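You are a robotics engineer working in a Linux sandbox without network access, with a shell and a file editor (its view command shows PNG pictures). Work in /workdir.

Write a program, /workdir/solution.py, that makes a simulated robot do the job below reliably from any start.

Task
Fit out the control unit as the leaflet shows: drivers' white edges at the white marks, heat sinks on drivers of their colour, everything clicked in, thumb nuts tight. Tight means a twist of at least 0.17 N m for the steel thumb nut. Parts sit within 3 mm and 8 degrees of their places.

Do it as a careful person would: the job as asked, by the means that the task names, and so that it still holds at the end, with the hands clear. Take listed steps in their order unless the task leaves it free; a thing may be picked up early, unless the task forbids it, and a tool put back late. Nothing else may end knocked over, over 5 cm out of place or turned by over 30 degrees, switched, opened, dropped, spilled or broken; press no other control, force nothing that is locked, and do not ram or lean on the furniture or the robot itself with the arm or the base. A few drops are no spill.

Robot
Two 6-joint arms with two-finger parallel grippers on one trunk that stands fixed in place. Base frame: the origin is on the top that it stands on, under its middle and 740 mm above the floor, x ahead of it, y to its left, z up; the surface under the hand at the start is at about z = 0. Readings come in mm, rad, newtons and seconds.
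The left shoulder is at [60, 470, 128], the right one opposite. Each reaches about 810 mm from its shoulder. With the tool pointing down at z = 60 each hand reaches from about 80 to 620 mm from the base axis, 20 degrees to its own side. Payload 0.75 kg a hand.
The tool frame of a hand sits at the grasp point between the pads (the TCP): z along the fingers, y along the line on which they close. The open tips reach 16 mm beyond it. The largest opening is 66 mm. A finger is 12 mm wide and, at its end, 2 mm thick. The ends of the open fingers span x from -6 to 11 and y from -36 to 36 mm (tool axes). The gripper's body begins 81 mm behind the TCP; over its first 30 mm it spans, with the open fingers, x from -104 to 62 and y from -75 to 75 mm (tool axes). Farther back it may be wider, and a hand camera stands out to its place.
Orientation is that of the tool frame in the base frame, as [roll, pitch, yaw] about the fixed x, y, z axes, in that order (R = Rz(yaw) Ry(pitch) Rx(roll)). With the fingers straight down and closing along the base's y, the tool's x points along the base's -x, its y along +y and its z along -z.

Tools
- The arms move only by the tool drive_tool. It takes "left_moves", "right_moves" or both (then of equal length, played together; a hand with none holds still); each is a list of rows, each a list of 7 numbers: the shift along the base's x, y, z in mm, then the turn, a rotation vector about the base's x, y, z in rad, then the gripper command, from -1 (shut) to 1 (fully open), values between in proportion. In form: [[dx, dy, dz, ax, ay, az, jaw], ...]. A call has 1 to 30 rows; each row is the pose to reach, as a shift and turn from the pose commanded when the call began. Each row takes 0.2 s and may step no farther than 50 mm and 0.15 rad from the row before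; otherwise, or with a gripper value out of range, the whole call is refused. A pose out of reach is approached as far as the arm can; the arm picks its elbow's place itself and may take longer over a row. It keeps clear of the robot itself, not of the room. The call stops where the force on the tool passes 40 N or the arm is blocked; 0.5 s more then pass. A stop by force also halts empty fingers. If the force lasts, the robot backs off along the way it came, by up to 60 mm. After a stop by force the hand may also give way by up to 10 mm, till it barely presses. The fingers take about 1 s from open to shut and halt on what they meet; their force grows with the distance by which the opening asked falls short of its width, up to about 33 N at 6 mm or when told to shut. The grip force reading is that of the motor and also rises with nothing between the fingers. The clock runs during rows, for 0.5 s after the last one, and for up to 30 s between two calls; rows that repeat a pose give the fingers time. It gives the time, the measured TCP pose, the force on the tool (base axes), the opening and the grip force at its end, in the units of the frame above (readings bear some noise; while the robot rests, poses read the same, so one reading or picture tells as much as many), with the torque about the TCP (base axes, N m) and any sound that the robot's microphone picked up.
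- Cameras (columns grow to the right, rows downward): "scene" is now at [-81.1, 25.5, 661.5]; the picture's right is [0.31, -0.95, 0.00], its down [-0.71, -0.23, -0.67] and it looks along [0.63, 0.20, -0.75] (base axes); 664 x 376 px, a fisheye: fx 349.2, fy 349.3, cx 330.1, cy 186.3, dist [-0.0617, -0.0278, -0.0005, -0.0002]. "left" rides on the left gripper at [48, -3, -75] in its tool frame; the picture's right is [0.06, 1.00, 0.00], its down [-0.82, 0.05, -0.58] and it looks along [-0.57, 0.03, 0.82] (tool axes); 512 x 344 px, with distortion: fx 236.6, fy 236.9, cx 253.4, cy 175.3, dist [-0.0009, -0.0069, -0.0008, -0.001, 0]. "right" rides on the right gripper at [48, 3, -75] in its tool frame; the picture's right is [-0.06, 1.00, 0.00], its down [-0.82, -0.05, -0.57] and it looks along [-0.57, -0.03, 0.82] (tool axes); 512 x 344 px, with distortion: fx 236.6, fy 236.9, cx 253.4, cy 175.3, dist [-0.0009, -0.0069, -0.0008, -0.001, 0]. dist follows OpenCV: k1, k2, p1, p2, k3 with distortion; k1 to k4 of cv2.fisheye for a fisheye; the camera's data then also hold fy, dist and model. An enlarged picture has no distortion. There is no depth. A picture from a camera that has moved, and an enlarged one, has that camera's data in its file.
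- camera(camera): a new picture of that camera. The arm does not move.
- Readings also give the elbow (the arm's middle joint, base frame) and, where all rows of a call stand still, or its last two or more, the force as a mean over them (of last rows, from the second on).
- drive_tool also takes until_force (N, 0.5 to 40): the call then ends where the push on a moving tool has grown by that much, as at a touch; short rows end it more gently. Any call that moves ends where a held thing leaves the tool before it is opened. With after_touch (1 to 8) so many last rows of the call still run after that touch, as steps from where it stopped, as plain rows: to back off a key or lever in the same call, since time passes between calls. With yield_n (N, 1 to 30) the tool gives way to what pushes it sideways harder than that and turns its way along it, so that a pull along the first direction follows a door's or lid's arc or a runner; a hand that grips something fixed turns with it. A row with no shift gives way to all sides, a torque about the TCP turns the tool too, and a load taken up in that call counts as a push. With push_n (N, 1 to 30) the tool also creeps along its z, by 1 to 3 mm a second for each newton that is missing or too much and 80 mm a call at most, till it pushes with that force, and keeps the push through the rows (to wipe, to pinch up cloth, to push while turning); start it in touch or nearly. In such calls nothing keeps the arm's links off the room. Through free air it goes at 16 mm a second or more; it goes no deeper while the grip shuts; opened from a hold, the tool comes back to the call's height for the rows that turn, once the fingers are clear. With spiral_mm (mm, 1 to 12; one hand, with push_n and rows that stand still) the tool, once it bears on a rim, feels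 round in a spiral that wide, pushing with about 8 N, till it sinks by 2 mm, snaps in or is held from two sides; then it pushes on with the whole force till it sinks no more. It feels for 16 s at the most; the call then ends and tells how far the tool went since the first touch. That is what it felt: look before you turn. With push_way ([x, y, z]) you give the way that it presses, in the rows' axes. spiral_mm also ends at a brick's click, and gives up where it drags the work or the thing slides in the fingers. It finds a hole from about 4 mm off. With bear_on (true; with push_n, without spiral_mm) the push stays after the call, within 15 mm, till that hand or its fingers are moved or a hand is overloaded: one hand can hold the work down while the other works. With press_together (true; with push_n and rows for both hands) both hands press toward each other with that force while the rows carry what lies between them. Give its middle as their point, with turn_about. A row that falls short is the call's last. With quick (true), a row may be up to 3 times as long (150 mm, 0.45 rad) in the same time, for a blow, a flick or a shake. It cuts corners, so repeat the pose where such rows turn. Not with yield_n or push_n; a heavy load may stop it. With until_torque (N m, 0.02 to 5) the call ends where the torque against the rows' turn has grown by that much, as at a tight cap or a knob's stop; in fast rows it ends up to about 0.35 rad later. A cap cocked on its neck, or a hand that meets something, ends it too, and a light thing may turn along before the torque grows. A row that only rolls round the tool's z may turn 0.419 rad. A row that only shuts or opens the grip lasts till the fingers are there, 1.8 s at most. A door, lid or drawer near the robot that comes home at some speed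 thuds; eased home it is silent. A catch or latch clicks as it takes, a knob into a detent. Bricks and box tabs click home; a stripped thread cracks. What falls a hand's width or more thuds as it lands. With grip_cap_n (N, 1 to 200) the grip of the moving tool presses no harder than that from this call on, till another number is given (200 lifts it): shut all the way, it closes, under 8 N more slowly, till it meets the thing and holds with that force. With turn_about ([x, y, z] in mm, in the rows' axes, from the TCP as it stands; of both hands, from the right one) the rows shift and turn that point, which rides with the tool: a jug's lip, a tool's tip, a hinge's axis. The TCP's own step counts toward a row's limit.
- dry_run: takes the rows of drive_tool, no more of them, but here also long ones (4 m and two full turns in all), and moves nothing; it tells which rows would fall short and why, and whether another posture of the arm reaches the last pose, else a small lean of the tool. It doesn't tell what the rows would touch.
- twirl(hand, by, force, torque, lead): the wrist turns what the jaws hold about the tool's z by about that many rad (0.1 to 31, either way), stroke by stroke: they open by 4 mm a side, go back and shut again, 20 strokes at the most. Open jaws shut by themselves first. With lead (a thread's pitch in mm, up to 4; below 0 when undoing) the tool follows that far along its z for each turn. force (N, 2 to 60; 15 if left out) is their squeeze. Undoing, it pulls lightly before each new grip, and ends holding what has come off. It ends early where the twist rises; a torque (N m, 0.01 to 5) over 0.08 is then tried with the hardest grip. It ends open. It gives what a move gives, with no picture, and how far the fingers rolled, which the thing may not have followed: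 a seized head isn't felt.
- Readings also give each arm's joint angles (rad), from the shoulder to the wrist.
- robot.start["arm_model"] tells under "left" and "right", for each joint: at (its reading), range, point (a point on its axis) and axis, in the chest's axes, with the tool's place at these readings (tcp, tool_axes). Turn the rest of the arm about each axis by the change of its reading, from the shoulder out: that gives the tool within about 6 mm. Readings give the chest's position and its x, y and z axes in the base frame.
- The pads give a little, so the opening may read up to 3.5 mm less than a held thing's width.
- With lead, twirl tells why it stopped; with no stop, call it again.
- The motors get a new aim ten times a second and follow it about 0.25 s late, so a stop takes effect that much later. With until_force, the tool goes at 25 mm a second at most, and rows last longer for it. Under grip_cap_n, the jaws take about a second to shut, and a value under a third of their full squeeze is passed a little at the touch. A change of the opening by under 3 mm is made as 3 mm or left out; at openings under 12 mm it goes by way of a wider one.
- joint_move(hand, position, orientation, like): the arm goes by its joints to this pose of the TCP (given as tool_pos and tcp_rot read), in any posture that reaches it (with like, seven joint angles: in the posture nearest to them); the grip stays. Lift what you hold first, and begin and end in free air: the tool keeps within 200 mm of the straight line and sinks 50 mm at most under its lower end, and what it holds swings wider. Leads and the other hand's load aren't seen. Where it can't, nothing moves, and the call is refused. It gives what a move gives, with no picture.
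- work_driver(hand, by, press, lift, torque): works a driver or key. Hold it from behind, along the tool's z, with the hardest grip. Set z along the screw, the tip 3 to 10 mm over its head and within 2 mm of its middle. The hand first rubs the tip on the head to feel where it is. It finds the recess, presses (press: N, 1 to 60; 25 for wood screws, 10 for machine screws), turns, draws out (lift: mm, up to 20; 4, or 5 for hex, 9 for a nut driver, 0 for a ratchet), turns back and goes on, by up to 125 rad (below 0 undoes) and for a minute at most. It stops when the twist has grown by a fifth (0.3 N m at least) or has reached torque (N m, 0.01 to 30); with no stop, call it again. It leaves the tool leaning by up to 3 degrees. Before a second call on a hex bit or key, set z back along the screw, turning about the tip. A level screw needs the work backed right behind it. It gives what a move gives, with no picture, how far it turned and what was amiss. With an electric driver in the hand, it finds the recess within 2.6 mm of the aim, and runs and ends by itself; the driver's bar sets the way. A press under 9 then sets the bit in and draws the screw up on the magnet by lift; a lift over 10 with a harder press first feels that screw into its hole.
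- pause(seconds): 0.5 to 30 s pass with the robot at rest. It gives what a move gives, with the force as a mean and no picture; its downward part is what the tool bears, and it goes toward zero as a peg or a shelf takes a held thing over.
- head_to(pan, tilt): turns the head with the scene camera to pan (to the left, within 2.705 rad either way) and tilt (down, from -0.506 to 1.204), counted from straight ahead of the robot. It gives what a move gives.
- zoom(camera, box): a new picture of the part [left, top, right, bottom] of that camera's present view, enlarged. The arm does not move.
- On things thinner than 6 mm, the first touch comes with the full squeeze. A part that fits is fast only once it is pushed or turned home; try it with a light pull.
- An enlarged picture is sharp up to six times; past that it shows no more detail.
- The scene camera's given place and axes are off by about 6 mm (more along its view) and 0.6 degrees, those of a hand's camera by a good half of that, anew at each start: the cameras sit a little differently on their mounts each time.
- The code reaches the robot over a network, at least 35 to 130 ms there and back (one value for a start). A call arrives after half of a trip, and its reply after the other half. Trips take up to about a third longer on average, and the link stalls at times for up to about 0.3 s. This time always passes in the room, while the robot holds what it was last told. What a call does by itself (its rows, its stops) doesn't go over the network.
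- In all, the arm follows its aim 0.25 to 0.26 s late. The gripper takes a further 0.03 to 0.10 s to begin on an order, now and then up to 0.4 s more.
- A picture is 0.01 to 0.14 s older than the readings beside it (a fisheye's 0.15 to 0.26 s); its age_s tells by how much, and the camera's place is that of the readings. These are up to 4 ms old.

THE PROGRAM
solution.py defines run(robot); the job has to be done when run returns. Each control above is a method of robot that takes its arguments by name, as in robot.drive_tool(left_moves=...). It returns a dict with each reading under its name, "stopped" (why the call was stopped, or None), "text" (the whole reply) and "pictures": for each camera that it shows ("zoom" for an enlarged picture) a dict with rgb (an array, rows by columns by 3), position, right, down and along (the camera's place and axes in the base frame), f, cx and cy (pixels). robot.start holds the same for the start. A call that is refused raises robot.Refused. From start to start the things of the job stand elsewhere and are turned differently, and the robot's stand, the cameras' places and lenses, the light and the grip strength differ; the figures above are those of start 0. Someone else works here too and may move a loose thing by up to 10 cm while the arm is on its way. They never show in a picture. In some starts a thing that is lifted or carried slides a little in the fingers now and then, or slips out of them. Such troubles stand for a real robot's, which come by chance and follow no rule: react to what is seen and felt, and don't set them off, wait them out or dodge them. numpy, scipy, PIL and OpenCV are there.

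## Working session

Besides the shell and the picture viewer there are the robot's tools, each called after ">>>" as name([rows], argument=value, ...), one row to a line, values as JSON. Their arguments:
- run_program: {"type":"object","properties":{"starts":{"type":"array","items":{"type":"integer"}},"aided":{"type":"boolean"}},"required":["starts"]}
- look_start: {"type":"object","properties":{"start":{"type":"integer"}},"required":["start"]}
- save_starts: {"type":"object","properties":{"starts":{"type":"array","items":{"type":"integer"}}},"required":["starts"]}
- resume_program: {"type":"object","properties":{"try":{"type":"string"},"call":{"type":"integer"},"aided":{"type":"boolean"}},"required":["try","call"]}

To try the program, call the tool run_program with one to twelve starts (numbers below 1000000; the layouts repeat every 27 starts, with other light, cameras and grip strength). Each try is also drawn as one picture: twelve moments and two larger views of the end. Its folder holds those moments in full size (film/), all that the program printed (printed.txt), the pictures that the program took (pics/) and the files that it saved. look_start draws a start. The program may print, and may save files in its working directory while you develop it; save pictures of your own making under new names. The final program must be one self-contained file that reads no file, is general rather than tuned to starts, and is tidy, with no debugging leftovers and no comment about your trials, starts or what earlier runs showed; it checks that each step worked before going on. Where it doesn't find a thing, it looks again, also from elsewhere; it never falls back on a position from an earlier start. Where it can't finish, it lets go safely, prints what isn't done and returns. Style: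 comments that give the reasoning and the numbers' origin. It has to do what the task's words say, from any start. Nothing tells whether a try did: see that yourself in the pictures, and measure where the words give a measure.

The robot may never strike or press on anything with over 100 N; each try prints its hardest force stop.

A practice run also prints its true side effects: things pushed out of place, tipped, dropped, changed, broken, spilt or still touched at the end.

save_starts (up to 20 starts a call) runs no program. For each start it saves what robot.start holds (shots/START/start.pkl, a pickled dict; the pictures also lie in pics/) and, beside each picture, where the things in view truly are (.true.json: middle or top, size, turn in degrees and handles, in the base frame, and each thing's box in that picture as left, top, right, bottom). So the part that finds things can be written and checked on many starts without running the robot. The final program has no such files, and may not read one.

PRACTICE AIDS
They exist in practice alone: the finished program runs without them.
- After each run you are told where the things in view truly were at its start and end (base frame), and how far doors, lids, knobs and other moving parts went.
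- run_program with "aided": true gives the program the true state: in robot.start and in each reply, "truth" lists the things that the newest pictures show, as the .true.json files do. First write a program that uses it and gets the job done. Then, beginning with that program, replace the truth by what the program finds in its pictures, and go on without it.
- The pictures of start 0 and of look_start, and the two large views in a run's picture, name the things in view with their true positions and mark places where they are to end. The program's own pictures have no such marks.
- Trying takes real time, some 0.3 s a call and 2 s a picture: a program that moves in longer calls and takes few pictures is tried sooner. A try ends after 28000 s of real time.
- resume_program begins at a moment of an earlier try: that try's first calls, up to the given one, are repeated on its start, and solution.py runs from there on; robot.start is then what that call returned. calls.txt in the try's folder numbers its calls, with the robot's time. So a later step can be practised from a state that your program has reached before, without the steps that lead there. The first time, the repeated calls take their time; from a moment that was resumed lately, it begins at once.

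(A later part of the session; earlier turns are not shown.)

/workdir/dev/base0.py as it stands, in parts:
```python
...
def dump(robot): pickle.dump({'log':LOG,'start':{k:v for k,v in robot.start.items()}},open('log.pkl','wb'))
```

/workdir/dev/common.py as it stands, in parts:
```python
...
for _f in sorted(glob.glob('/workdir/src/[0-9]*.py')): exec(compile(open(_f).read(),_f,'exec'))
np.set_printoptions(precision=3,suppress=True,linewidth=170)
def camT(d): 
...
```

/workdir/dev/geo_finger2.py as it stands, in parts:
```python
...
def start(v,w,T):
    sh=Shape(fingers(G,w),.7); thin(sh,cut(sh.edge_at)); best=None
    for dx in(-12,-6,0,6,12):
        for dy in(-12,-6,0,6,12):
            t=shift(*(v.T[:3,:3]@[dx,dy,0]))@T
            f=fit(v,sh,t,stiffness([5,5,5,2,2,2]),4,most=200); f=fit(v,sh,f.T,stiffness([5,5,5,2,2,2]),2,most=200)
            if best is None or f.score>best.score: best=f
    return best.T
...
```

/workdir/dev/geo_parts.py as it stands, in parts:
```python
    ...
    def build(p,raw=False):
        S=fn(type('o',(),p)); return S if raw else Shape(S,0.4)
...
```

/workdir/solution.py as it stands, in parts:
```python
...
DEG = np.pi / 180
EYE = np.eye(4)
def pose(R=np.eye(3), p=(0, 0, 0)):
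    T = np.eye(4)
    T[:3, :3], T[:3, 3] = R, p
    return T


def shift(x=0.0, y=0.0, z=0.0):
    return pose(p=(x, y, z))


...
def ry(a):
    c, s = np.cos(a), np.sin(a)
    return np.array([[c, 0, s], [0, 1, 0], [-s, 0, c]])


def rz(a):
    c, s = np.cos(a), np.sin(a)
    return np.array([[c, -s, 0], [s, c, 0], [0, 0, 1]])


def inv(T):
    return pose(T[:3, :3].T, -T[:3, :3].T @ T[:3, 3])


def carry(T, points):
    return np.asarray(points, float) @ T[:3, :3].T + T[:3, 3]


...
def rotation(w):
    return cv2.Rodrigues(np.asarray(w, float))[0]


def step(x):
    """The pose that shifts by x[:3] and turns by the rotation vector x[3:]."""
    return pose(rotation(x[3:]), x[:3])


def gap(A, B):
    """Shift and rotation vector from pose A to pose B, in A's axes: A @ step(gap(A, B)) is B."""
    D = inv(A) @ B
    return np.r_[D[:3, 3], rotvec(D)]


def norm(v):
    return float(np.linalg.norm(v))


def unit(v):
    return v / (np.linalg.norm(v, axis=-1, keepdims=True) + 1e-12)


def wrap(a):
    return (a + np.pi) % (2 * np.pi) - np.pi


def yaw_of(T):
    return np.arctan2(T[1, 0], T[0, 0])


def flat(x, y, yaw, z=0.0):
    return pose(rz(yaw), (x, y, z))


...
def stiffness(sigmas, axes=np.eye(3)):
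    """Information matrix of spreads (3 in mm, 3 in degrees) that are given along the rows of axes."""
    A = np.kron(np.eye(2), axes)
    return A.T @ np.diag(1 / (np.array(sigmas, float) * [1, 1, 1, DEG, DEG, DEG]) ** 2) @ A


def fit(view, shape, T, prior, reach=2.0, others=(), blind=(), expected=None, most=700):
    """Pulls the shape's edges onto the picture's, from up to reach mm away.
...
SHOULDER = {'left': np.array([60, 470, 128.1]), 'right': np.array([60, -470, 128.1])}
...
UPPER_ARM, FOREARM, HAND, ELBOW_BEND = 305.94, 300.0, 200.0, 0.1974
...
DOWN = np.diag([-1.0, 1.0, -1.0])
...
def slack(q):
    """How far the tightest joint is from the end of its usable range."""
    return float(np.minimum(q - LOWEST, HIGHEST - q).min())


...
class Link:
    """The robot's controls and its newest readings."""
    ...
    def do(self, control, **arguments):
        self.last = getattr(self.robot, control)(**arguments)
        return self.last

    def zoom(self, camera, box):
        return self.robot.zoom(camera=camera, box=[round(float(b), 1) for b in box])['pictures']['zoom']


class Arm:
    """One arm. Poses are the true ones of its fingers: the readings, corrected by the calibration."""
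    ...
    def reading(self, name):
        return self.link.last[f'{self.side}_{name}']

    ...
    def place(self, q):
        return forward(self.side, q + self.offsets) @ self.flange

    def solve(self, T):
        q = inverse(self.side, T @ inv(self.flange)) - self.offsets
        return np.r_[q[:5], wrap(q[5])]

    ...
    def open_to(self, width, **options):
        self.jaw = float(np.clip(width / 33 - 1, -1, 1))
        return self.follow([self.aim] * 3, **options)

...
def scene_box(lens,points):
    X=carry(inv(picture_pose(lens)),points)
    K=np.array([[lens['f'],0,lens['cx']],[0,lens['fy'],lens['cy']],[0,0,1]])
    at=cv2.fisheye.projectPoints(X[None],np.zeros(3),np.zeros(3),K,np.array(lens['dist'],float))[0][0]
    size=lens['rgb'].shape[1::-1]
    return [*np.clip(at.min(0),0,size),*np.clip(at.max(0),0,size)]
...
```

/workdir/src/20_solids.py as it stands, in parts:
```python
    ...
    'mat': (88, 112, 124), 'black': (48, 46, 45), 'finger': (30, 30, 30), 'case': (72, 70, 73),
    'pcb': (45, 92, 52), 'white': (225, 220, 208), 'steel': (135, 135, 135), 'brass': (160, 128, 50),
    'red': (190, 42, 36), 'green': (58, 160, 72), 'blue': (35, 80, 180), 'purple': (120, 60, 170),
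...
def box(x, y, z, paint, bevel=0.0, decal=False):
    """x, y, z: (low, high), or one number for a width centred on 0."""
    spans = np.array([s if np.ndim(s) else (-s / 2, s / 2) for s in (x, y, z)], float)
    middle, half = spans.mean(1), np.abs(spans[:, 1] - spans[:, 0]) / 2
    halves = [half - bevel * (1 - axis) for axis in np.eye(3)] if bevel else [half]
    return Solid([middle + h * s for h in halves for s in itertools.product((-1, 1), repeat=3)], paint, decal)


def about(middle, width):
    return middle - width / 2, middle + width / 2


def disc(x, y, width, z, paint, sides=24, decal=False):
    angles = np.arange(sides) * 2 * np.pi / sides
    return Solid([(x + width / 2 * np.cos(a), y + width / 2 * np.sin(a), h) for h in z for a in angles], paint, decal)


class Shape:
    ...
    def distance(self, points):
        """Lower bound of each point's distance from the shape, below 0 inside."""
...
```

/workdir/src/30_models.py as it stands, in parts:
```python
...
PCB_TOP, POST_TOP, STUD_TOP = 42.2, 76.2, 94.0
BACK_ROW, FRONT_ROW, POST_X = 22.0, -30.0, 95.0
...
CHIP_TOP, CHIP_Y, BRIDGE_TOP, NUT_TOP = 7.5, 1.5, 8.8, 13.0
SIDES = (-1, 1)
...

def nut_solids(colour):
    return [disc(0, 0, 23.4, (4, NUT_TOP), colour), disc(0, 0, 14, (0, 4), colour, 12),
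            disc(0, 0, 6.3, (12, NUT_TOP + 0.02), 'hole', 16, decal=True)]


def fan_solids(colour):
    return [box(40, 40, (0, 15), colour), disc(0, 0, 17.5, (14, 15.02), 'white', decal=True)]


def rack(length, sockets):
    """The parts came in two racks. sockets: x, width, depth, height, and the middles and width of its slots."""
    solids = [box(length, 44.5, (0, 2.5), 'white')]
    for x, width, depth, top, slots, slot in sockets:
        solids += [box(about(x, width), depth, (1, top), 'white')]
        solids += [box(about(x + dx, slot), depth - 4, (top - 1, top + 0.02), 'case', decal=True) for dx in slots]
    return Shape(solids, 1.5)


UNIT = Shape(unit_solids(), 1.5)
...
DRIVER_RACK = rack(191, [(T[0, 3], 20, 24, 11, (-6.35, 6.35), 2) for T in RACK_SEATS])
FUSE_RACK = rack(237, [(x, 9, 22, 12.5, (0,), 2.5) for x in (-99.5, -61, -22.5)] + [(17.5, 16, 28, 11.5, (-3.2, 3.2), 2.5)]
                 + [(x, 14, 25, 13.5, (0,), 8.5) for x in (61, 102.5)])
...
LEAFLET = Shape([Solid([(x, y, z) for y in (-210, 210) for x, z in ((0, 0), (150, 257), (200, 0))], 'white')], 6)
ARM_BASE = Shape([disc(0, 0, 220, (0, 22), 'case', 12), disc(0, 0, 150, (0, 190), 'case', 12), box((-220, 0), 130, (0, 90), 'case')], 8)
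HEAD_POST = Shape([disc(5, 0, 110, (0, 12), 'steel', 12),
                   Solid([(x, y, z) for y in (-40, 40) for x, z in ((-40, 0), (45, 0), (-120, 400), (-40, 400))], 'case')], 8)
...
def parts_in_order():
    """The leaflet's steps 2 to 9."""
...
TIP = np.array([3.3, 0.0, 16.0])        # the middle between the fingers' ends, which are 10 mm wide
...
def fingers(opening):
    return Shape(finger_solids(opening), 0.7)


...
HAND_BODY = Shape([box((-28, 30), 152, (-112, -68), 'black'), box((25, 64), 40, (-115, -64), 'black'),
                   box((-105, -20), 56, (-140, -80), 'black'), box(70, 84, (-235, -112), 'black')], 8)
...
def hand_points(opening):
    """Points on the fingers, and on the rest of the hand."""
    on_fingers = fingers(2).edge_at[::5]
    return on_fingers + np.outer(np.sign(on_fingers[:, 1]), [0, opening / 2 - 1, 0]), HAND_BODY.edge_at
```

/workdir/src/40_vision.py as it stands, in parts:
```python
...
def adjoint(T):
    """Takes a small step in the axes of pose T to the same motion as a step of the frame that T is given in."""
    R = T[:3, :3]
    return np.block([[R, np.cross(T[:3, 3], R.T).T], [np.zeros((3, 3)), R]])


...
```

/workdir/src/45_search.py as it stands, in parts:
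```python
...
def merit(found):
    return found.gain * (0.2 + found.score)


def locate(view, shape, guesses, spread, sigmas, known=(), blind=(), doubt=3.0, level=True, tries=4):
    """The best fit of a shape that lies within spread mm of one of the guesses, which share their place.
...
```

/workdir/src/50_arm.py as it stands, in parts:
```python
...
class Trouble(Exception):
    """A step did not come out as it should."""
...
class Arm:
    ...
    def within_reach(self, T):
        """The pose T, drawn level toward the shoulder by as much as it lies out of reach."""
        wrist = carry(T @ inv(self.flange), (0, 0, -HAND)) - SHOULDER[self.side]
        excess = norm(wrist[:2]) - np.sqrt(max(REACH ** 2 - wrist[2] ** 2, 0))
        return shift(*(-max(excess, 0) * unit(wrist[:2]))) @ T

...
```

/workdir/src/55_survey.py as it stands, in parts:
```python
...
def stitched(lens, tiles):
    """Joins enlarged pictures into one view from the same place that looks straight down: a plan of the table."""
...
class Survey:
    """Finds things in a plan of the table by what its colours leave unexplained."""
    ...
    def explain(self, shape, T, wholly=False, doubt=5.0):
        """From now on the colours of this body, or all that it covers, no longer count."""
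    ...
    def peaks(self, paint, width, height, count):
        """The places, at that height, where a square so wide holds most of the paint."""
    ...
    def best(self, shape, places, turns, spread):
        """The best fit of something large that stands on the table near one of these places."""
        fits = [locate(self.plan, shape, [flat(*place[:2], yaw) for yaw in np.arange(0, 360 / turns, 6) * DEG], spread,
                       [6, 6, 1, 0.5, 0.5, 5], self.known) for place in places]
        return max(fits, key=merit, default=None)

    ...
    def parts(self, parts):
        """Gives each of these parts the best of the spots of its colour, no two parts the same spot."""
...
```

View /workdir/m.png

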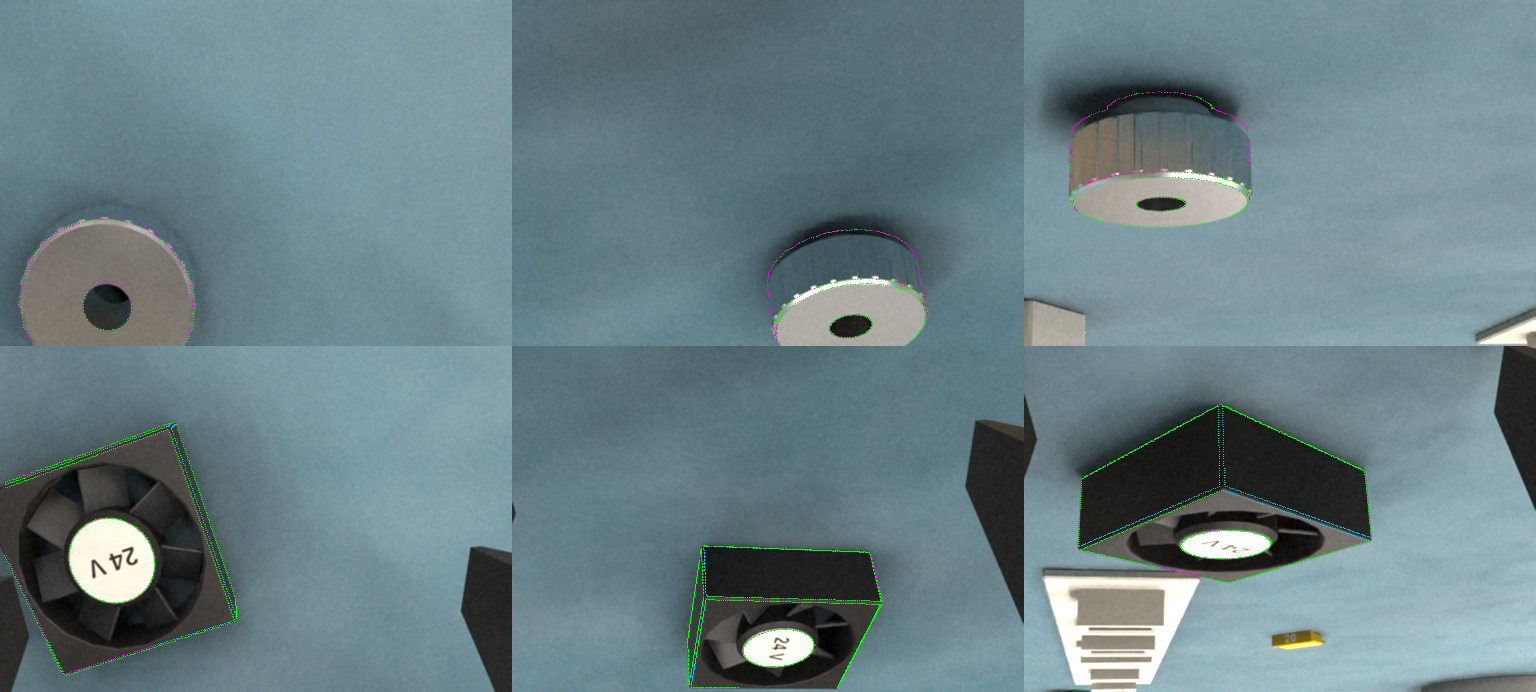

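```bash
cd /workdir && grep -oh '"name": "steel thumb nut", "centre": [^]]*], "size": [^]]*]' shots/0/pics/*.true.json | head -1
python3 - <<'E'
s=open('/workdir/src/30_models.py').read()
a=s.index('def nut_solids'); b=s.index('def rack(')
s=s[:a]+'''def nut_solids(colour):
    """Its polished sides mirror the mat."""
    return [disc(0, 0, 22.6, (12, NUT_TOP + 0.02), colour, decal=True), disc(0, 0, 23.2, (4.5, 12.5), 'mat'),
            disc(0, 0, 13.5, (0, 5), 'mat', 12), disc(0, 0, 6.45, (12, NUT_TOP + 0.04), 'hole', 16, decal=True)]


def fan_solids(colour):
    return [box(40, 40, (0, 15), colour, 0.4), disc(0, 0, 17.3, (14, 15.02), 'white', decal=True)]


'''+s[b:]
s=s.replace("'steel': (135, 135, 135)","'steel': (120, 118, 116)")
open('/workdir/src/30_models.py','w').write(s)
s=open('/workdir/src/20_solids.py').read().replace("'steel': (135, 135, 135)","'steel': (120, 118, 116)"); open('/workdir/src/20_solids.py','w').write(s)
s=open('/workdir/src/45_search.py').read().replace("found.gain * (0.2 + found.score)","found.gain * (0.05 + found.score)"); open('/workdir/src/45_search.py','w').write(s)
E
cat > src/60_room.py <<'E'

# ------------------------------------------------------------------ where everything is, and moving through it

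UP = np.array([0.0, 0.0, 1.0])
CRUISE = 135.0      # height of the fingertips on the way: what they hold then passes 20 mm over the finished unit


def nearest(points, bodies, beyond=60.0):
    """Least distance of the points from the (shape, pose) pairs, or beyond if that is less."""
    for shape, T in bodies:
        local = (points - T[:3, 3]) @ T[:3, :3]
        local = local[((local > shape.low - beyond) & (local < shape.high + beyond)).all(1)]
        if len(local):
            beyond = min(beyond, shape.distance(local).min())
    return beyond


class Room:
    """The arms, the unit, the parts and what stands about."""

    def __init__(self, robot):
        self.link = Link(robot)
        self.arms = [Arm(self.link, side, robot.start['pictures'][side]) for side in SHOULDER]
        self.parts = parts_in_order()
        self.unit = self.leaflet = None
        self.racks = {}                 # shape: pose
        self.fixed = [(ARM_BASE, shift(*place[:2])) for place in SHOULDER.values()] + [(HEAD_POST, EYE)]
        self.scene_error = EYE          # from where the scene camera shows things to where the arms find them

    def other(self, arm):
        return self.arms[arm is self.arms[0]]

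    def fitted(self):
        return [(part.shape, self.unit @ part.seat) for part in self.parts if part.fitted]

    def bodies(self, but=None):
        """All that stands on the table."""
        loose = [(part.shape, part.T) for part in self.parts if part.T is not None and not part.fitted and part is not but]
        return [(UNIT, self.unit), (LEAFLET, self.leaflet), *self.racks.items(), *self.fitted(), *loose, *self.fixed]

    def clearance(self, arm, q, opening, bodies, load=None):
        """How near the fingers with their load come to the bodies, and how near the rest of the arm comes to
        them or to the table."""
        T = arm.place(q)
        on_fingers, on_hand = (carry(T, points) for points in hand_points(round(opening)))
        if load is not None:
            on_fingers = np.vstack([on_fingers, carry(T, load)])
        elbow = SHOULDER[arm.side] + UPPER_ARM * (rz(q[0]) @ ry(q[1] + ELBOW_BEND))[:, 2]
        forearm = np.linspace(elbow, carry(T, (0, 0, -HAND)), 12)
        # A stud could pass between the hand's points, so the unit's corners are tried against the hand too.
        studs = carry(self.unit, [(side * POST_X, BACK_ROW, STUD_TOP) for side in SIDES])
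        return nearest(on_fingers, bodies, 30), min(nearest(on_hand, bodies), on_hand[:, 2].min(), nearest(studs, [(HAND_BODY, T)]),
                                                    nearest(forearm, [(LEAFLET, self.leaflet)], 100) - 40)

    def home(self, arm, waist):
        """Joint angles with the hand drawn in and high up, where it can turn freely."""
        q = arm.solve(pose(DOWN, SHOULDER[arm.side] * [1, 1, 0] + [230, 0, 260]))
        return np.r_[waist, q[1:5], 0.0]

    def raised(self, arm, q, height=CRUISE):
        """Joint angles on the way up from q until the fingertips are at that height."""
        T = arm.place(q)
        rise = max(height - carry(T, TIP)[2], 0)
        return [q + wrap(arm.solve(arm.within_reach(shift(z=z) @ T)) - q) for z in np.linspace(0, rise, int(rise / 30) + 2)]

    def travel(self, arm, goal):
        """Takes the hand up, across and down to the goal; by way of home if the direct way is not free."""
        up, down = self.raised(arm, arm.q), self.raised(arm, goal)[::-1]
        load = carry(arm.grip, arm.held.shape.corners) if arm.held else None
        bodies = self.bodies() + [(HAND_BODY, self.other(arm).T), *self.other(arm).bodies()]

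        def room_along(way):
            steps = [q for a, b in zip(way, way[1:]) for q in np.linspace(a, b, int(np.abs(b - a).max() / 0.1) + 2)]
            return min(min(self.clearance(arm, q, arm.opening, bodies, load)) for q in steps)

        here, there = self.home(arm, up[-1][0]), self.home(arm, down[0][0])
        here[5], there[5] = up[-1][5], down[0][5]
        direct = [up[-1], down[0]]
        ways = [direct, [up[-1], self.raised(arm, (up[-1] + down[0]) / 2, CRUISE + 40)[-1], down[0]],
                [up[-1], there, down[0]], [up[-1], here, there, down[0]]]
        enough = min(20, *(room_along([q, q]) - 3 for q in direct))
        way = next((way for way in ways if room_along(way) >= enough), None) or max(ways, key=room_along)
        if norm(carry(arm.T, TIP)[:2] - carry(arm.place(goal), TIP)[:2]) < 25 and np.abs(goal - arm.q).max() < 0.5:
            up, way, down = [], [], [goal]
        if arm.follow([*up[1:], *way[1:-1], *down])['stopped']:
            raise Trouble(f'the {arm.side} arm was stopped on its way')

    def park(self, arm):
        """Out of the way of the other arm."""
        if abs(arm.q[0]) > 0.1 or norm(arm.q[1:5] - self.home(arm, 0)[1:5]) > 0.2:
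            self.travel(arm, np.r_[self.home(arm, 0)[:5], arm.q[5]])

    # -------------------------------------------------------------- the scene camera

    def plan_view(self):
        """A plan of the table, taken with both arms swung out of the picture."""
        for arm in self.arms:
            if self.unit is not None:
                self.park(arm)
            arm.follow([self.home(arm, 0.9 * np.sign(SHOULDER[arm.side][1]))])
        self.link.do('head_to', pan=0.0, tilt=1.0)
        lens = self.link.robot.camera(camera='scene')['pictures']['scene']
        corners = [[(x, y, 0) for x in xs for y in (y0, y0 + 360)] for xs in ((-40, 310), (280, 680)) for y0 in (-660, -340, -20, 300)]
        plan = stitched(lens, [self.link.zoom('scene', scene_box(lens, points)) for points in corners])
        for arm in self.arms:
            arm.follow([self.home(arm, 0)])
        return plan

    def survey(self):
        """Finds the unit, what stands about and every part that is still loose."""
        survey, error = Survey(self.plan_view()), self.scene_error
        for shape, T in self.fixed:
            survey.explain(shape, T, wholly=True, doubt=12)
        leaflet = survey.leaflet()
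        survey.explain(LEAFLET, leaflet, wholly=True)
        found = survey.best(UNIT, survey.peaks('pcb', 100, PCB_TOP, 2), 1, 30)
        if not found or found.score < 0.3:
            raise Trouble('the unit is not in view')
        racks = survey.racks()
        for shape, T in [(UNIT, found.T), *racks, *((part.shape, found.T @ part.seat) for part in self.parts if part.fitted)]:
            survey.explain(shape, T)
        self.leaflet, self.racks = error @ leaflet, {shape: error @ T for shape, T in racks}
        self.unit = error @ flat(*found.T[:2, 3], yaw_of(found.T))
        loose = [part for part in self.parts if not part.fitted and all(arm.held is not part for arm in self.arms)]
        for part in loose:
            part.T = None
            if part.kind == 'bridge':
                found = survey.best(part.shape, survey.peaks(part.colour, 100, BRIDGE_TOP, 2), 2, 60)
                if found and found.share > 0.3:
                    survey.explain(part.shape, found.T)
                    part.T = error @ found.T
        for part, found in survey.parts([part for part in loose if part.kind != 'bridge']):
            if found.share > 0.1 and found.score > 0.2:
                part.T = error @ found.T

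    # -------------------------------------------------------------- calibration

    def calibrate_eye(self, arm):
        """Finds how the camera really sits on the hand from the fingers that it sees."""
        tool = inv(arm.mount)
        prior = adjoint(tool).T @ stiffness([2.5, 2.5, 4, 0.2, 0.2, 0.2]) @ adjoint(tool)
        for width in (66, 20):
            arm.open_to(width)
            view = arm.look(carry(arm.T, [TIP + [0, side * width / 2, -10] for side in SIDES]), 16)
            view.T = EYE
            found = max((fit(view, fingers(round(arm.opening, 1)), shift(z=depth) @ tool, prior, reach, expected=tool)
                         for depth, reach in ((0, 1), (0, 5), (-5, 4), (5, 4))), key=lambda f: f.score)
            log('eye', arm.side, found.score, gap(inv(arm.mount), found.T))
            if found.score > 0.35:
                tool, prior = found.T, prior + found.info
                arm.eye = inv(tool)

    def viewpoints(self, arm, count):
        """Postures that show the unit well and differ as much as they can."""
        random, bodies = np.random.default_rng(0), self.bodies()
        middle, postures = carry(self.unit, (0, 0, PCB_TOP)), []
        for _ in range(600):
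            # The fingers leave free the part of the picture that lies less than 25 degrees off their direction.
            R = rotation([*random.uniform(-0.75, 0.75, 2), 0]) @ DOWN @ rz(random.uniform(-np.pi, np.pi))
            camera = middle - random.uniform(215, 270) * R @ ry(-16 * DEG)[:, 2]
            q = arm.solve(pose(R, camera - R @ arm.eye[:3, 3]))
            if slack(q) > 0.15 and camera[2] > 220 and self.clearance(arm, q, 66, bodies) >= (30, 50):
                if self.clearance(arm, q, 66, bodies)[1] > 50:
                    postures.append(q)
        if not postures:
            return []
        chosen = [min(postures, key=lambda q: abs(q[3]) + abs(q[4] - 1.3) + abs(q[5]))]
        while len(chosen) < min(count, len(postures)):
            chosen.append(max(postures, key=lambda q: min(norm((q - c) * [1, 2, 2, 2, 2, 0.6]) for c in chosen)))
        return sorted(chosen, key=lambda q: q[5])

    def calibrate_arms(self):
        """The joints read up to 5 degrees wrong. Views of the unit from several postures tell by how much."""
        first, sights = self.unit, []
        for arm in self.arms:
            self.park(self.other(arm))
            arm.open_to(66)
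            for q in self.viewpoints(arm, 7):
                self.travel(arm, q)
                arm.follow([q] * 3)
                view = arm.look(carry(self.unit, (0, 0, PCB_TOP)), 125)
                found = locate(view, UNIT, [self.unit @ pose(rz(a * DEG)) for a in (-8, -4, 0, 4, 8)], 50, [30, 30, 20, 5, 5, 8],
                               blind=arm.bodies(), level=False, tries=3)
                found = fit(view, UNIT, found.T, stiffness([30, 30, 30, 5, 5, 5]), 3, arm.bodies(), arm.bodies(), most=1200)
                log('unit view', arm.side, found.score, found.count, gap(self.unit, found.T))
                if found.score > 0.45:
                    sights.append((arm, arm.q, inv(arm.T) @ found.T))
                    self.adjust(sights, first)
            if sum(seer is arm for seer, _, _ in sights) < 3:
                raise Trouble(f'the {arm.side} hand has too few good views of the unit')
        self.scene_error = shift(*(self.unit - first)[:2, 3])
        self.leaflet = self.scene_error @ self.leaflet
        self.racks = {shape: self.scene_error @ T for shape, T in self.racks.items()}
        for part in self.parts:
            part.T = None if part.T is None else self.scene_error @ part.T

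    def adjust(self, sights, first):
        """Fits both arms' joint offsets and flanges, and the unit's place, to the unit's poses in the tool frame."""
        spreads = np.r_[np.tile([0.05] * 6 + [1, 1, 1, 0.005, 0.005, 0.005], 2), 8, 8, 0.02]
        middle = shift(z=PCB_TOP)

        def misses(x):
            values = x * spreads
            for arm, own in zip(self.arms, values[:24].reshape(2, 12)):
                arm.offsets, arm.flange = own[:6], step(own[6:])
            self.unit = first @ flat(*values[24:])
            return np.r_[x, np.ravel([gap(self.unit @ middle, arm.place(q) @ seen @ middle) / [0.4, 0.4, 0.5, 0.003, 0.003, 0.003]
                                      for arm, q, seen in sights])]

        left = misses(least_squares(misses, np.zeros(len(spreads)), loss='soft_l1', f_scale=2.0, max_nfev=15).x)
        log('  adjust', np.sqrt((left[27:].reshape(-1, 6) ** 2).mean(0)), [arm.offsets / DEG for arm in self.arms], self.unit[:2, 3], yaw_of(self.unit) / DEG)

    def set_up(self):
        for arm in self.arms:
            # Drawing in first keeps the hand clear of whatever stands in front of it.
            arm.follow([np.r_[arm.q[0], self.home(arm, 0)[1:5], arm.q[5]], self.home(arm, 0)])
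            self.calibrate_eye(arm)
        self.survey()
        self.calibrate_arms()
E
cat > dev/harness.py <<'E'

# ======== dev harness
import pickle, base64, time, traceback, zlib
np.set_printoptions(precision=2,suppress=True,linewidth=200)
CALLS=[0]; MOVES=[]; VIEWS=[]; ROOM=[None]
def log(*a):
    print(f'[{CALLS[0]}]',*[np.round(x,2) if isinstance(x,(float,np.floating)) else x for x in a],flush=True)
class Counting:
    def __init__(s,r): s._r=r; s.start=r.start; s.Refused=r.Refused
    def __getattr__(s,n):
        f=getattr(s._r,n)
        def g(**k):
            CALLS[0]+=1; r=f(**k)
            if r.get('stopped'): log('STOPPED',n,r['stopped'])
            t=r.get('text','')
            for w in ('click','thud','crack','short','sound','heard'):
                if w in t: log('TEXT',[l for l in t.split('\n') if w in l]); break
            if r.get('truth'): TRUTH.update({t['name']:t for t in r['truth']})
            return r
        return g
TRUTH={}
_follow=Arm.follow
def follow(self,aims,**o):
    r=_follow(self,aims,**o); MOVES.append((CALLS[0],self.side,self.aim.copy(),self.q.copy(),self.lead.copy(),self.reading('force'),self.offsets)); return r
Arm.follow=follow
_look=Arm.look
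def look(self,*a,**k):
    v=_look(self,*a,**k); v.call=CALLS[0]
    VIEWS.append(dict(call=CALLS[0],side=self.side,T=v.T,tool=self.T,opening=self.opening,tint=self.tint,held=self.held and ROOM[0].parts.index(self.held),grip=self.grip,unit=ROOM[0].unit,f=v.f,c=v.centre)); return v
Arm.look=look
SH={'fuse':FUSE_RACK,'driver':DRIVER_RACK}
def state(room):
    d={k:v for k,v in room.__dict__.items() if k not in('link','arms','parts','racks','fixed')}
    d['racks']={k:room.racks[v] for k,v in SH.items() if v in room.racks}
    d['parts']=[{k:v for k,v in p.__dict__.items() if k!='shape'} for p in room.parts]
    d['arms']=[dict({k:v for k,v in a.__dict__.items() if k not in('link','lens','held','grasp')},held=a.held and room.parts.index(a.held),
                    grasp=getattr(a,'grasp',None) and tuple(a.grasp),lens={k:v for k,v in a.lens.items() if k!='rgb'}) for a in room.arms]
    d['call']=CALLS[0]; return d
def checkpoint(room,name=''):
    pickle.dump(state(room),open(f'state_{CALLS[0]}.pkl','wb')); log('CHECKPOINT',name)
def restore(cls,robot,d):
    room=cls.__new__(cls); room.link=Link(robot); room.parts=parts_in_order(); CALLS[0]=d['call']
    room.fixed=[(ARM_BASE, shift(*place[:2])) for place in SHOULDER.values()] + [(HEAD_POST, EYE)]
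    room.__dict__.update({k:v for k,v in d.items() if k not in('arms','parts','racks','call')}); room.racks={SH[k]:v for k,v in d['racks'].items()}
    for p,e in zip(room.parts,d['parts']): p.__dict__.update({k:v for k,v in e.items() if k not in('seat',)})
    room.arms=[]
    for e in d['arms']:
        a=Arm.__new__(Arm); a.__dict__.update(e); a.link=room.link; a.lens=dict(e['lens'],rgb=np.zeros((344,512,3),'u1')); a.held=None if e['held'] is None else room.parts[e['held']]
        if e.get('grasp'): a.grasp=Grasp(*e['grasp'])
        room.arms.append(a)
    return room
def harness(robot,cls,body):
    robot=Counting(robot); t0=time.time()
    try:
        if STATE: room=ROOM[0]=restore(cls,robot,pickle.loads(base64.b64decode(STATE)))
        else:
            room=ROOM[0]=cls(robot); room.set_up(); room.link.do('pause',seconds=.5); checkpoint(room,'set up')
        body(room)
    except Exception: print(traceback.format_exc())
    pickle.dump(dict(moves=MOVES,views=VIEWS),open('dev.pkl','wb')); log('END real',time.time()-t0,'cpu',time.process_time(),'sim',room.link.last['t'])
E
cat > build.sh <<'E'
#!/bin/bash
# build.sh experiment.py [state.pkl]: src + harness + experiment -> solution.py
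cd /workdir; cat src/[0-9]*.py dev/harness.py > solution.py
if [ -n "$2" ]; then echo "STATE='$(base64 -w0 $2)'" >> solution.py; else echo "STATE=None" >> solution.py; fi
cat $1 >> solution.py; python3 -m py_compile solution.py && wc -l solution.py
E
cat > dev/x_setup.py <<'E'
def body(room):
    for p in room.parts: log(p.name,None if p.T is None else carry(p.T,p.shape.middle))
def run(robot): harness(robot,Room,body)
E
sed -i 's/^np.set_printoptions(precision=3/def log(*a): print(*[np.round(x,2) if isinstance(x,(float,np.floating)) else x for x in a])\nnp.set_printoptions(precision=3/' dev/common.py
python3 - <<'E'
s=open('/workdir/src/60_room.py').read()
s=s.replace("""            if slack(q) > 0.15 and camera[2] > 220 and self.clearance(arm, q, 66, bodies) >= (30, 50):
                if self.clearance(arm, q, 66, bodies)[1] > 50:
                    postures.append(q)
""","""            if slack(q) > 0.15 and camera[2] > 220 and np.greater(self.clearance(arm, q, 66, bodies), (29, 50)).all():
                postures.append(q)
""")
open('/workdir/src/60_room.py','w').write(s)
E
./build.sh dev/x_setup.py
```

```text
"name": "steel thumb nut", "centre": [484.0, -8.0, 7.0], "size": [24.0, 24.0, 13.0]
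1247 solution.py
```

>>> run_program(starts=[0])

```text
start 0: the program ran to its end; ended at 129 s after 73 calls; force stops 0; side effects: none; picture: runs/012_start0/film.png
truly, at the start (base frame, mm): control unit middle [387.0, 133.0, 47.0], turned -180.0 degrees; fan bridge middle [524.0, 370.0, 7.0], turned 135.0 degrees; red motor driver middle [123.0, 327.0, 7.0], turned -14.0 degrees; green motor driver middle [332.0, 444.0, 7.0], turned -4.0 degrees; blue motor driver middle [253.0, 218.0, 7.0], turned -4.0 degrees; purple motor driver middle [197.0, 268.0, 12.0], turned -91.0 degrees; green heat sink middle [329.0, 250.0, 7.0], turned -21.0 degrees; blue heat sink middle [406.0, 548.0, 7.0], turned 127.0 degrees; purple heat sink middle [400.0, 316.0, 7.0], turned 18.0 degrees; red blade fuse middle [366.0, 3.0, 3.0], turned 27.0 degrees; blue blade fuse middle [228.0, 109.0, 3.0], turned -115.0 degrees; yellow blade fuse middle [193.0, -185.0, 3.0], turned 131.0 degrees; relay middle [432.0, -81.0, 7.0], turned 127.0 degrees; green terminal block middle [301.0, 10.0, 6.0], turned -36.0 degrees; orange terminal block middle [204.0, 37.0, 6.0], turned -145.0 degrees; steel thumb nut middle [484.0, -8.0, 7.0], turned 156.0 degrees
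truly, at the end (base frame, mm): control unit middle [387.0, 133.0, 47.0], turned -180.0 degrees; fan bridge middle [524.0, 370.0, 7.0], turned 135.0 degrees; red motor driver middle [123.0, 327.0, 7.0], turned -14.0 degrees; green motor driver middle [332.0, 444.0, 7.0], turned -4.0 degrees; blue motor driver middle [253.0, 218.0, 7.0], turned -4.0 degrees; purple motor driver middle [197.0, 268.0, 12.0], turned -91.0 degrees; green heat sink middle [329.0, 250.0, 7.0], turned -21.0 degrees; blue heat sink middle [406.0, 548.0, 7.0], turned 127.0 degrees; purple heat sink middle [400.0, 316.0, 7.0], turned 18.0 degrees; red blade fuse middle [366.0, 3.0, 3.0], turned 27.0 degrees; blue blade fuse middle [228.0, 109.0, 3.0], turned -115.0 degrees; yellow blade fuse middle [193.0, -185.0, 3.0], turned 131.0 degrees; relay middle [432.0, -81.0, 7.0], turned 127.0 degrees; green terminal block middle [301.0, 10.0, 6.0], turned -36.0 degrees; orange terminal block middle [204.0, 37.0, 6.0], turned -145.0 degrees; steel thumb nut middle [484.0, -8.0, 7.0], turned 156.0 degrees
rray([ 0., -0.,  0., -0., -0.,  0.])] [390.26 124.23] 179.93
[53] unit view right 0.79 2207 [-11.28   5.74   1.09   0.06   0.04   0.04]
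[53]   adjust [2.06 1.29 1.13 2.4  1.47 0.39] [array([-0.35, -0.22, -0.09, -1.91, -2.33, -5.04]), array([-0.1 , -0.16, -0.28,  2.03, -0.3 ,  2.21])] [390.37 125.82] -180.0
[56] unit view right 0.76 2095 [ 9.45 -3.1   1.25  0.01 -0.01  0.03]
[56]   adjust [1.06 0.94 1.01 1.39 1.39 0.51] [array([ 0.61, -0.28, -0.09, -1.9 , -2.33, -5.02]), array([-0.73,  0.  ,  0.24,  2.01, -2.26,  1.7 ])] [396.41 131.1 ] -179.09
[59] unit view right 0.79 2114 [ 1.88  1.34 -1.83  0.   -0.   -0.  ]
[59]   adjust [1.7  1.46 1.14 1.5  1.21 0.36] [array([ 0.35, -0.21, -0.11, -1.9 , -2.31, -4.96]), array([-0.6 , -0.18,  0.31,  1.78, -2.02,  2.14])] [394.68 129.84] -179.39
[62] unit view right 0.8 2164 [ 1.54 -0.33 -0.35  0.   -0.   -0.  ]
[62]   adjust [0.65 0.72 0.83 1.15 1.39 0.48] [array([ 0.58, -0.41, -0.03, -1.9 , -2.36, -4.97]), array([-0.78,  0.19, -0.13,  1.86, -1.94,  1.78])] [396.52 130.7 ] -179.2
[66] unit view right 0.68 2102 [ 0.12 -0.99  0.02  0.   -0.    0.  ]
[66]   adjust [1.8  2.16 1.17 1.62 1.12 0.46] [array([ 0.41, -0.23, -0.07, -1.91, -2.32, -4.85]), array([-0.59, -0.12,  0.21,  1.65, -1.99,  2.25])] [394.87 130.39] -179.46
[69] unit view right 0.84 1913 [-1.9  -1.31  1.8   0.    0.   -0.  ]
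[69]   adjust [1.72 1.7  1.08 1.59 1.02 0.56] [array([ 0.6 , -0.24, -0.05, -1.91, -2.31, -4.76]), array([-0.67,  0.13, -0.09,  1.79, -2.  ,  2.06])] [395.92 131.61] -179.37
[72] unit view right 0.71 2090 [-0.83  0.5  -0.42  0.   -0.   -0.  ]
[72]   adjust [0.68 0.74 0.76 1.28 1.19 0.57] [array([ 0.7 , -0.36, -0.03, -1.9 , -2.34, -4.88]), array([-0.8 ,  0.33, -0.33,  1.93, -1.95,  1.7 ])] [397.03 131.62] -179.17
[73] CHECKPOINT set up
[73] red driver [139.39 322.6    8.2 ]
[73] green driver [345.65 438.56   6.36]
[73] blue driver [267.85 216.71   4.95]
[73] purple driver [214.97 267.68   5.97]
[73] red sink [301.61 346.58   4.76]
[73] green sink [343.06 247.84   4.67]
[73] blue sink [419.66 539.6    6.78]
[73] purple sink [411.6  312.21   5.95]
[73] red fuse [376.82   4.9    2.03]
[73] blue fuse [242.47 109.16   1.31]
[73] yellow fuse [ 207.04 -178.79    0.7 ]
[73] white relay [688.63 246.41   7.21]
[73] green block [314.09  11.95   3.61]
[73] orange block [219.31  39.     4.19]
[73] orange bridge [533.76 364.78   6.1 ]
[73] steel nut None
[73] steel nut None
[73] black fan [ 265.71 -344.55    4.81]
[73] END real 100.18 cpu 19.11 sim 128.7
```

```bash
cd /workdir && head -24 runs/012_start0/printed.txt | cut -c1-200; ls runs/012_start0/pics | wc -l; ls runs/012_start0/pics | head -60 | tr '\n' ' '; cat runs/012_start0/pics/008_zoom.json; head -20 runs/012_start0/calls.txt | cut -c1-150
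```

```text
[3] eye left 0.91 [ 3.22  1.64 -1.01  0.   -0.    0.  ]
[5] eye left 0.54 [ 3.2   1.62 -1.09  0.    0.    0.  ]
[8] eye right 0.77 [ 2.09 -1.05 -1.37  0.    0.   -0.01]
[10] eye right 0.4 [ 2.08 -1.04 -1.36  0.   -0.   -0.  ]
[29] unit view left 0.74 2293 [-0.48 -8.65 -9.93 -0.07  0.03 -0.1 ]
[29]   adjust [0.05 0.   0.03 0.03 0.21 0.35] [array([ 0.42, -1.03,  1.  , -3.42, -1.87, -2.76]), array([-0.,  0., -0.,  0.,  0.,  0.])] [386.41 129.89] 179.5
[32] unit view left 0.66 2052 [-1.82  4.16  7.8   0.03 -0.   -0.02]
[32]   adjust [0.24 0.01 0.06 0.11 0.2  0.3 ] [array([-0.28,  0.02, -0.19, -2.06, -2.32, -4.71]), array([ 0., -0.,  0.,  0., -0., -0.])] [391.22 124.8 ] 179.75
[35] unit view left 0.84 2138 [ 1.99 -1.61 -2.94 -0.01 -0.    0.  ]
[35]   adjust [1.47 0.27 0.99 0.75 1.04 0.35] [array([-0.5 , -0.04, -0.31, -2.06, -2.39, -5.03]), array([ 0., -0., -0.,  0., -0.,  0.])] [390.49 124.  ] 179.87
[38] unit view left 0.81 2098 [-0.26  1.46  0.   -0.   -0.    0.  ]
[38]   adjust [0.6  0.85 1.01 1.11 1.13 0.19] [array([-0.51, -0.27, -0.17, -1.95, -2.4 , -5.18]), array([ 0., -0., -0.,  0.,  0.,  0.])] [390.55 123.61] 179.98
[41] unit view left 0.79 2213 [ 0.13  0.31 -1.43 -0.    0.01 -0.  ]
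[41]   adjust [0.56 0.51 1.32 1.04 2.   0.16] [array([-0.49, -0.4 , -0.06, -1.92, -2.38, -5.14]), array([ 0.,  0.,  0., -0.,  0., -0.])] [390.22 124.06] 179.96
[44] unit view left 0.8 2153 [-0.27  0.07  0.54 -0.   -0.   -0.  ]
[44]   adjust [0.54 0.53 1.15 1.01 1.86 0.14] [array([-0.49, -0.44, -0.01, -1.91, -2.4 , -5.13]), array([ 0., -0., -0., -0., -0., -0.])] [390.18 124.22] 179.94
[47] unit view left 0.82 2265 [-0.03 -0.46 -0.17  0.    0.   -0.  ]
[47]   adjust [0.56 0.52 1.01 1.05 1.8  0.18] [array([-0.5 , -0.4 , -0.04, -1.89, -2.38, -5.15]), array([ 0., -0.,  0., -0., -0.,  0.])] [390.26 124.23] 179.93
[53] unit view right 0.79 2207 [-11.28   5.74   1.09   0.06   0.04   0.04]
[53]   adjust [2.06 1.29 1.13 2.4  1.47 0.39] [array([-0.35, -0.22, -0.09, -1.91, -2.33, -5.04]), array([-0.1 , -0.16, -0.28,  2.03, -0.3 ,  2.21])] [390.37 125.82] -180.0
[56] unit view right 0.76 2095 [ 9.45 -3.1   1.25  0.01 -0.01  0.03]
[56]   adjust [1.06 0.94 1.01 1.39 1.39 0.51] [array([ 0.61, -0.28, -0.09, -1.9 , -2.33, -5.02]), array([-0.73,  0.  ,  0.24,  2.01, -2.26,  1.7 ])] [396.41 131.1 ] -179.09
[59] unit view right 0.79 2114 [ 1.88  1.34 -1.83  0.   -0.   -0.  ]
[59]   adjust [1.7  1.46 1.14 1.5  1.21 0.36] [array([ 0.35, -0.21, -0.11, -1.9 , -2.31, -4.96]), array([-0.6 , -0.18,  0.31,  1.78, -2.02,  2.14])] [394.68 129.84] -179.39
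60
000_left.json 000_left.png 000_right.json 000_right.png 000_scene.json 000_scene.png 003_zoom.json 003_zoom.png 006_zoom.json 006_zoom.png 009_zoom.json 009_zoom.png 012_zoom.json 012_zoom.png 017_scene.json 017_scene.png 018_zoom.json 018_zoom.png 019_zoom.json 019_zoom.png 020_zoom.json 020_zoom.png 021_zoom.json 021_zoom.png 022_zoom.json 022_zoom.png 023_zoom.json 023_zoom.png 024_zoom.json 024_zoom.png 025_zoom.json 025_zoom.png 035_zoom.json 035_zoom.png 039_zoom.json 039_zoom.png 043_zoom.json 043_zoom.png 047_zoom.json 047_zoom.png 051_zoom.json 051_zoom.png 055_zoom.json 055_zoom.png 059_zoom.json 059_zoom.png 068_zoom.json 068_zoom.png 072_zoom.json 072_zoom.png 076_zoom.json 076_zoom.png 080_zoom.json 080_zoom.png 085_zoom.json 085_zoom.png 088_zoom.json 088_zoom.png 092_zoom.json 092_zoom.png 1 2.2 s drive_tool
2 3.5 s drive_tool
3 3.6 s zoom
4 5.6 s drive_tool
5 5.7 s zoom
6 7.4 s drive_tool
7 8.6 s drive_tool
8 8.7 s zoom
9 10.7 s drive_tool
10 10.8 s zoom
11 13.2 s drive_tool
12 15.4 s drive_tool
13 16.7 s head_to
14 16.8 s camera
15 17.0 s zoom
16 17.1 s zoom
17 17.2 s zoom
18 17.4 s zoom
19 17.5 s zoom
20 17.7 s zoomcat: runs/012_start0/pics/008_zoom.json: No such file or directory
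```

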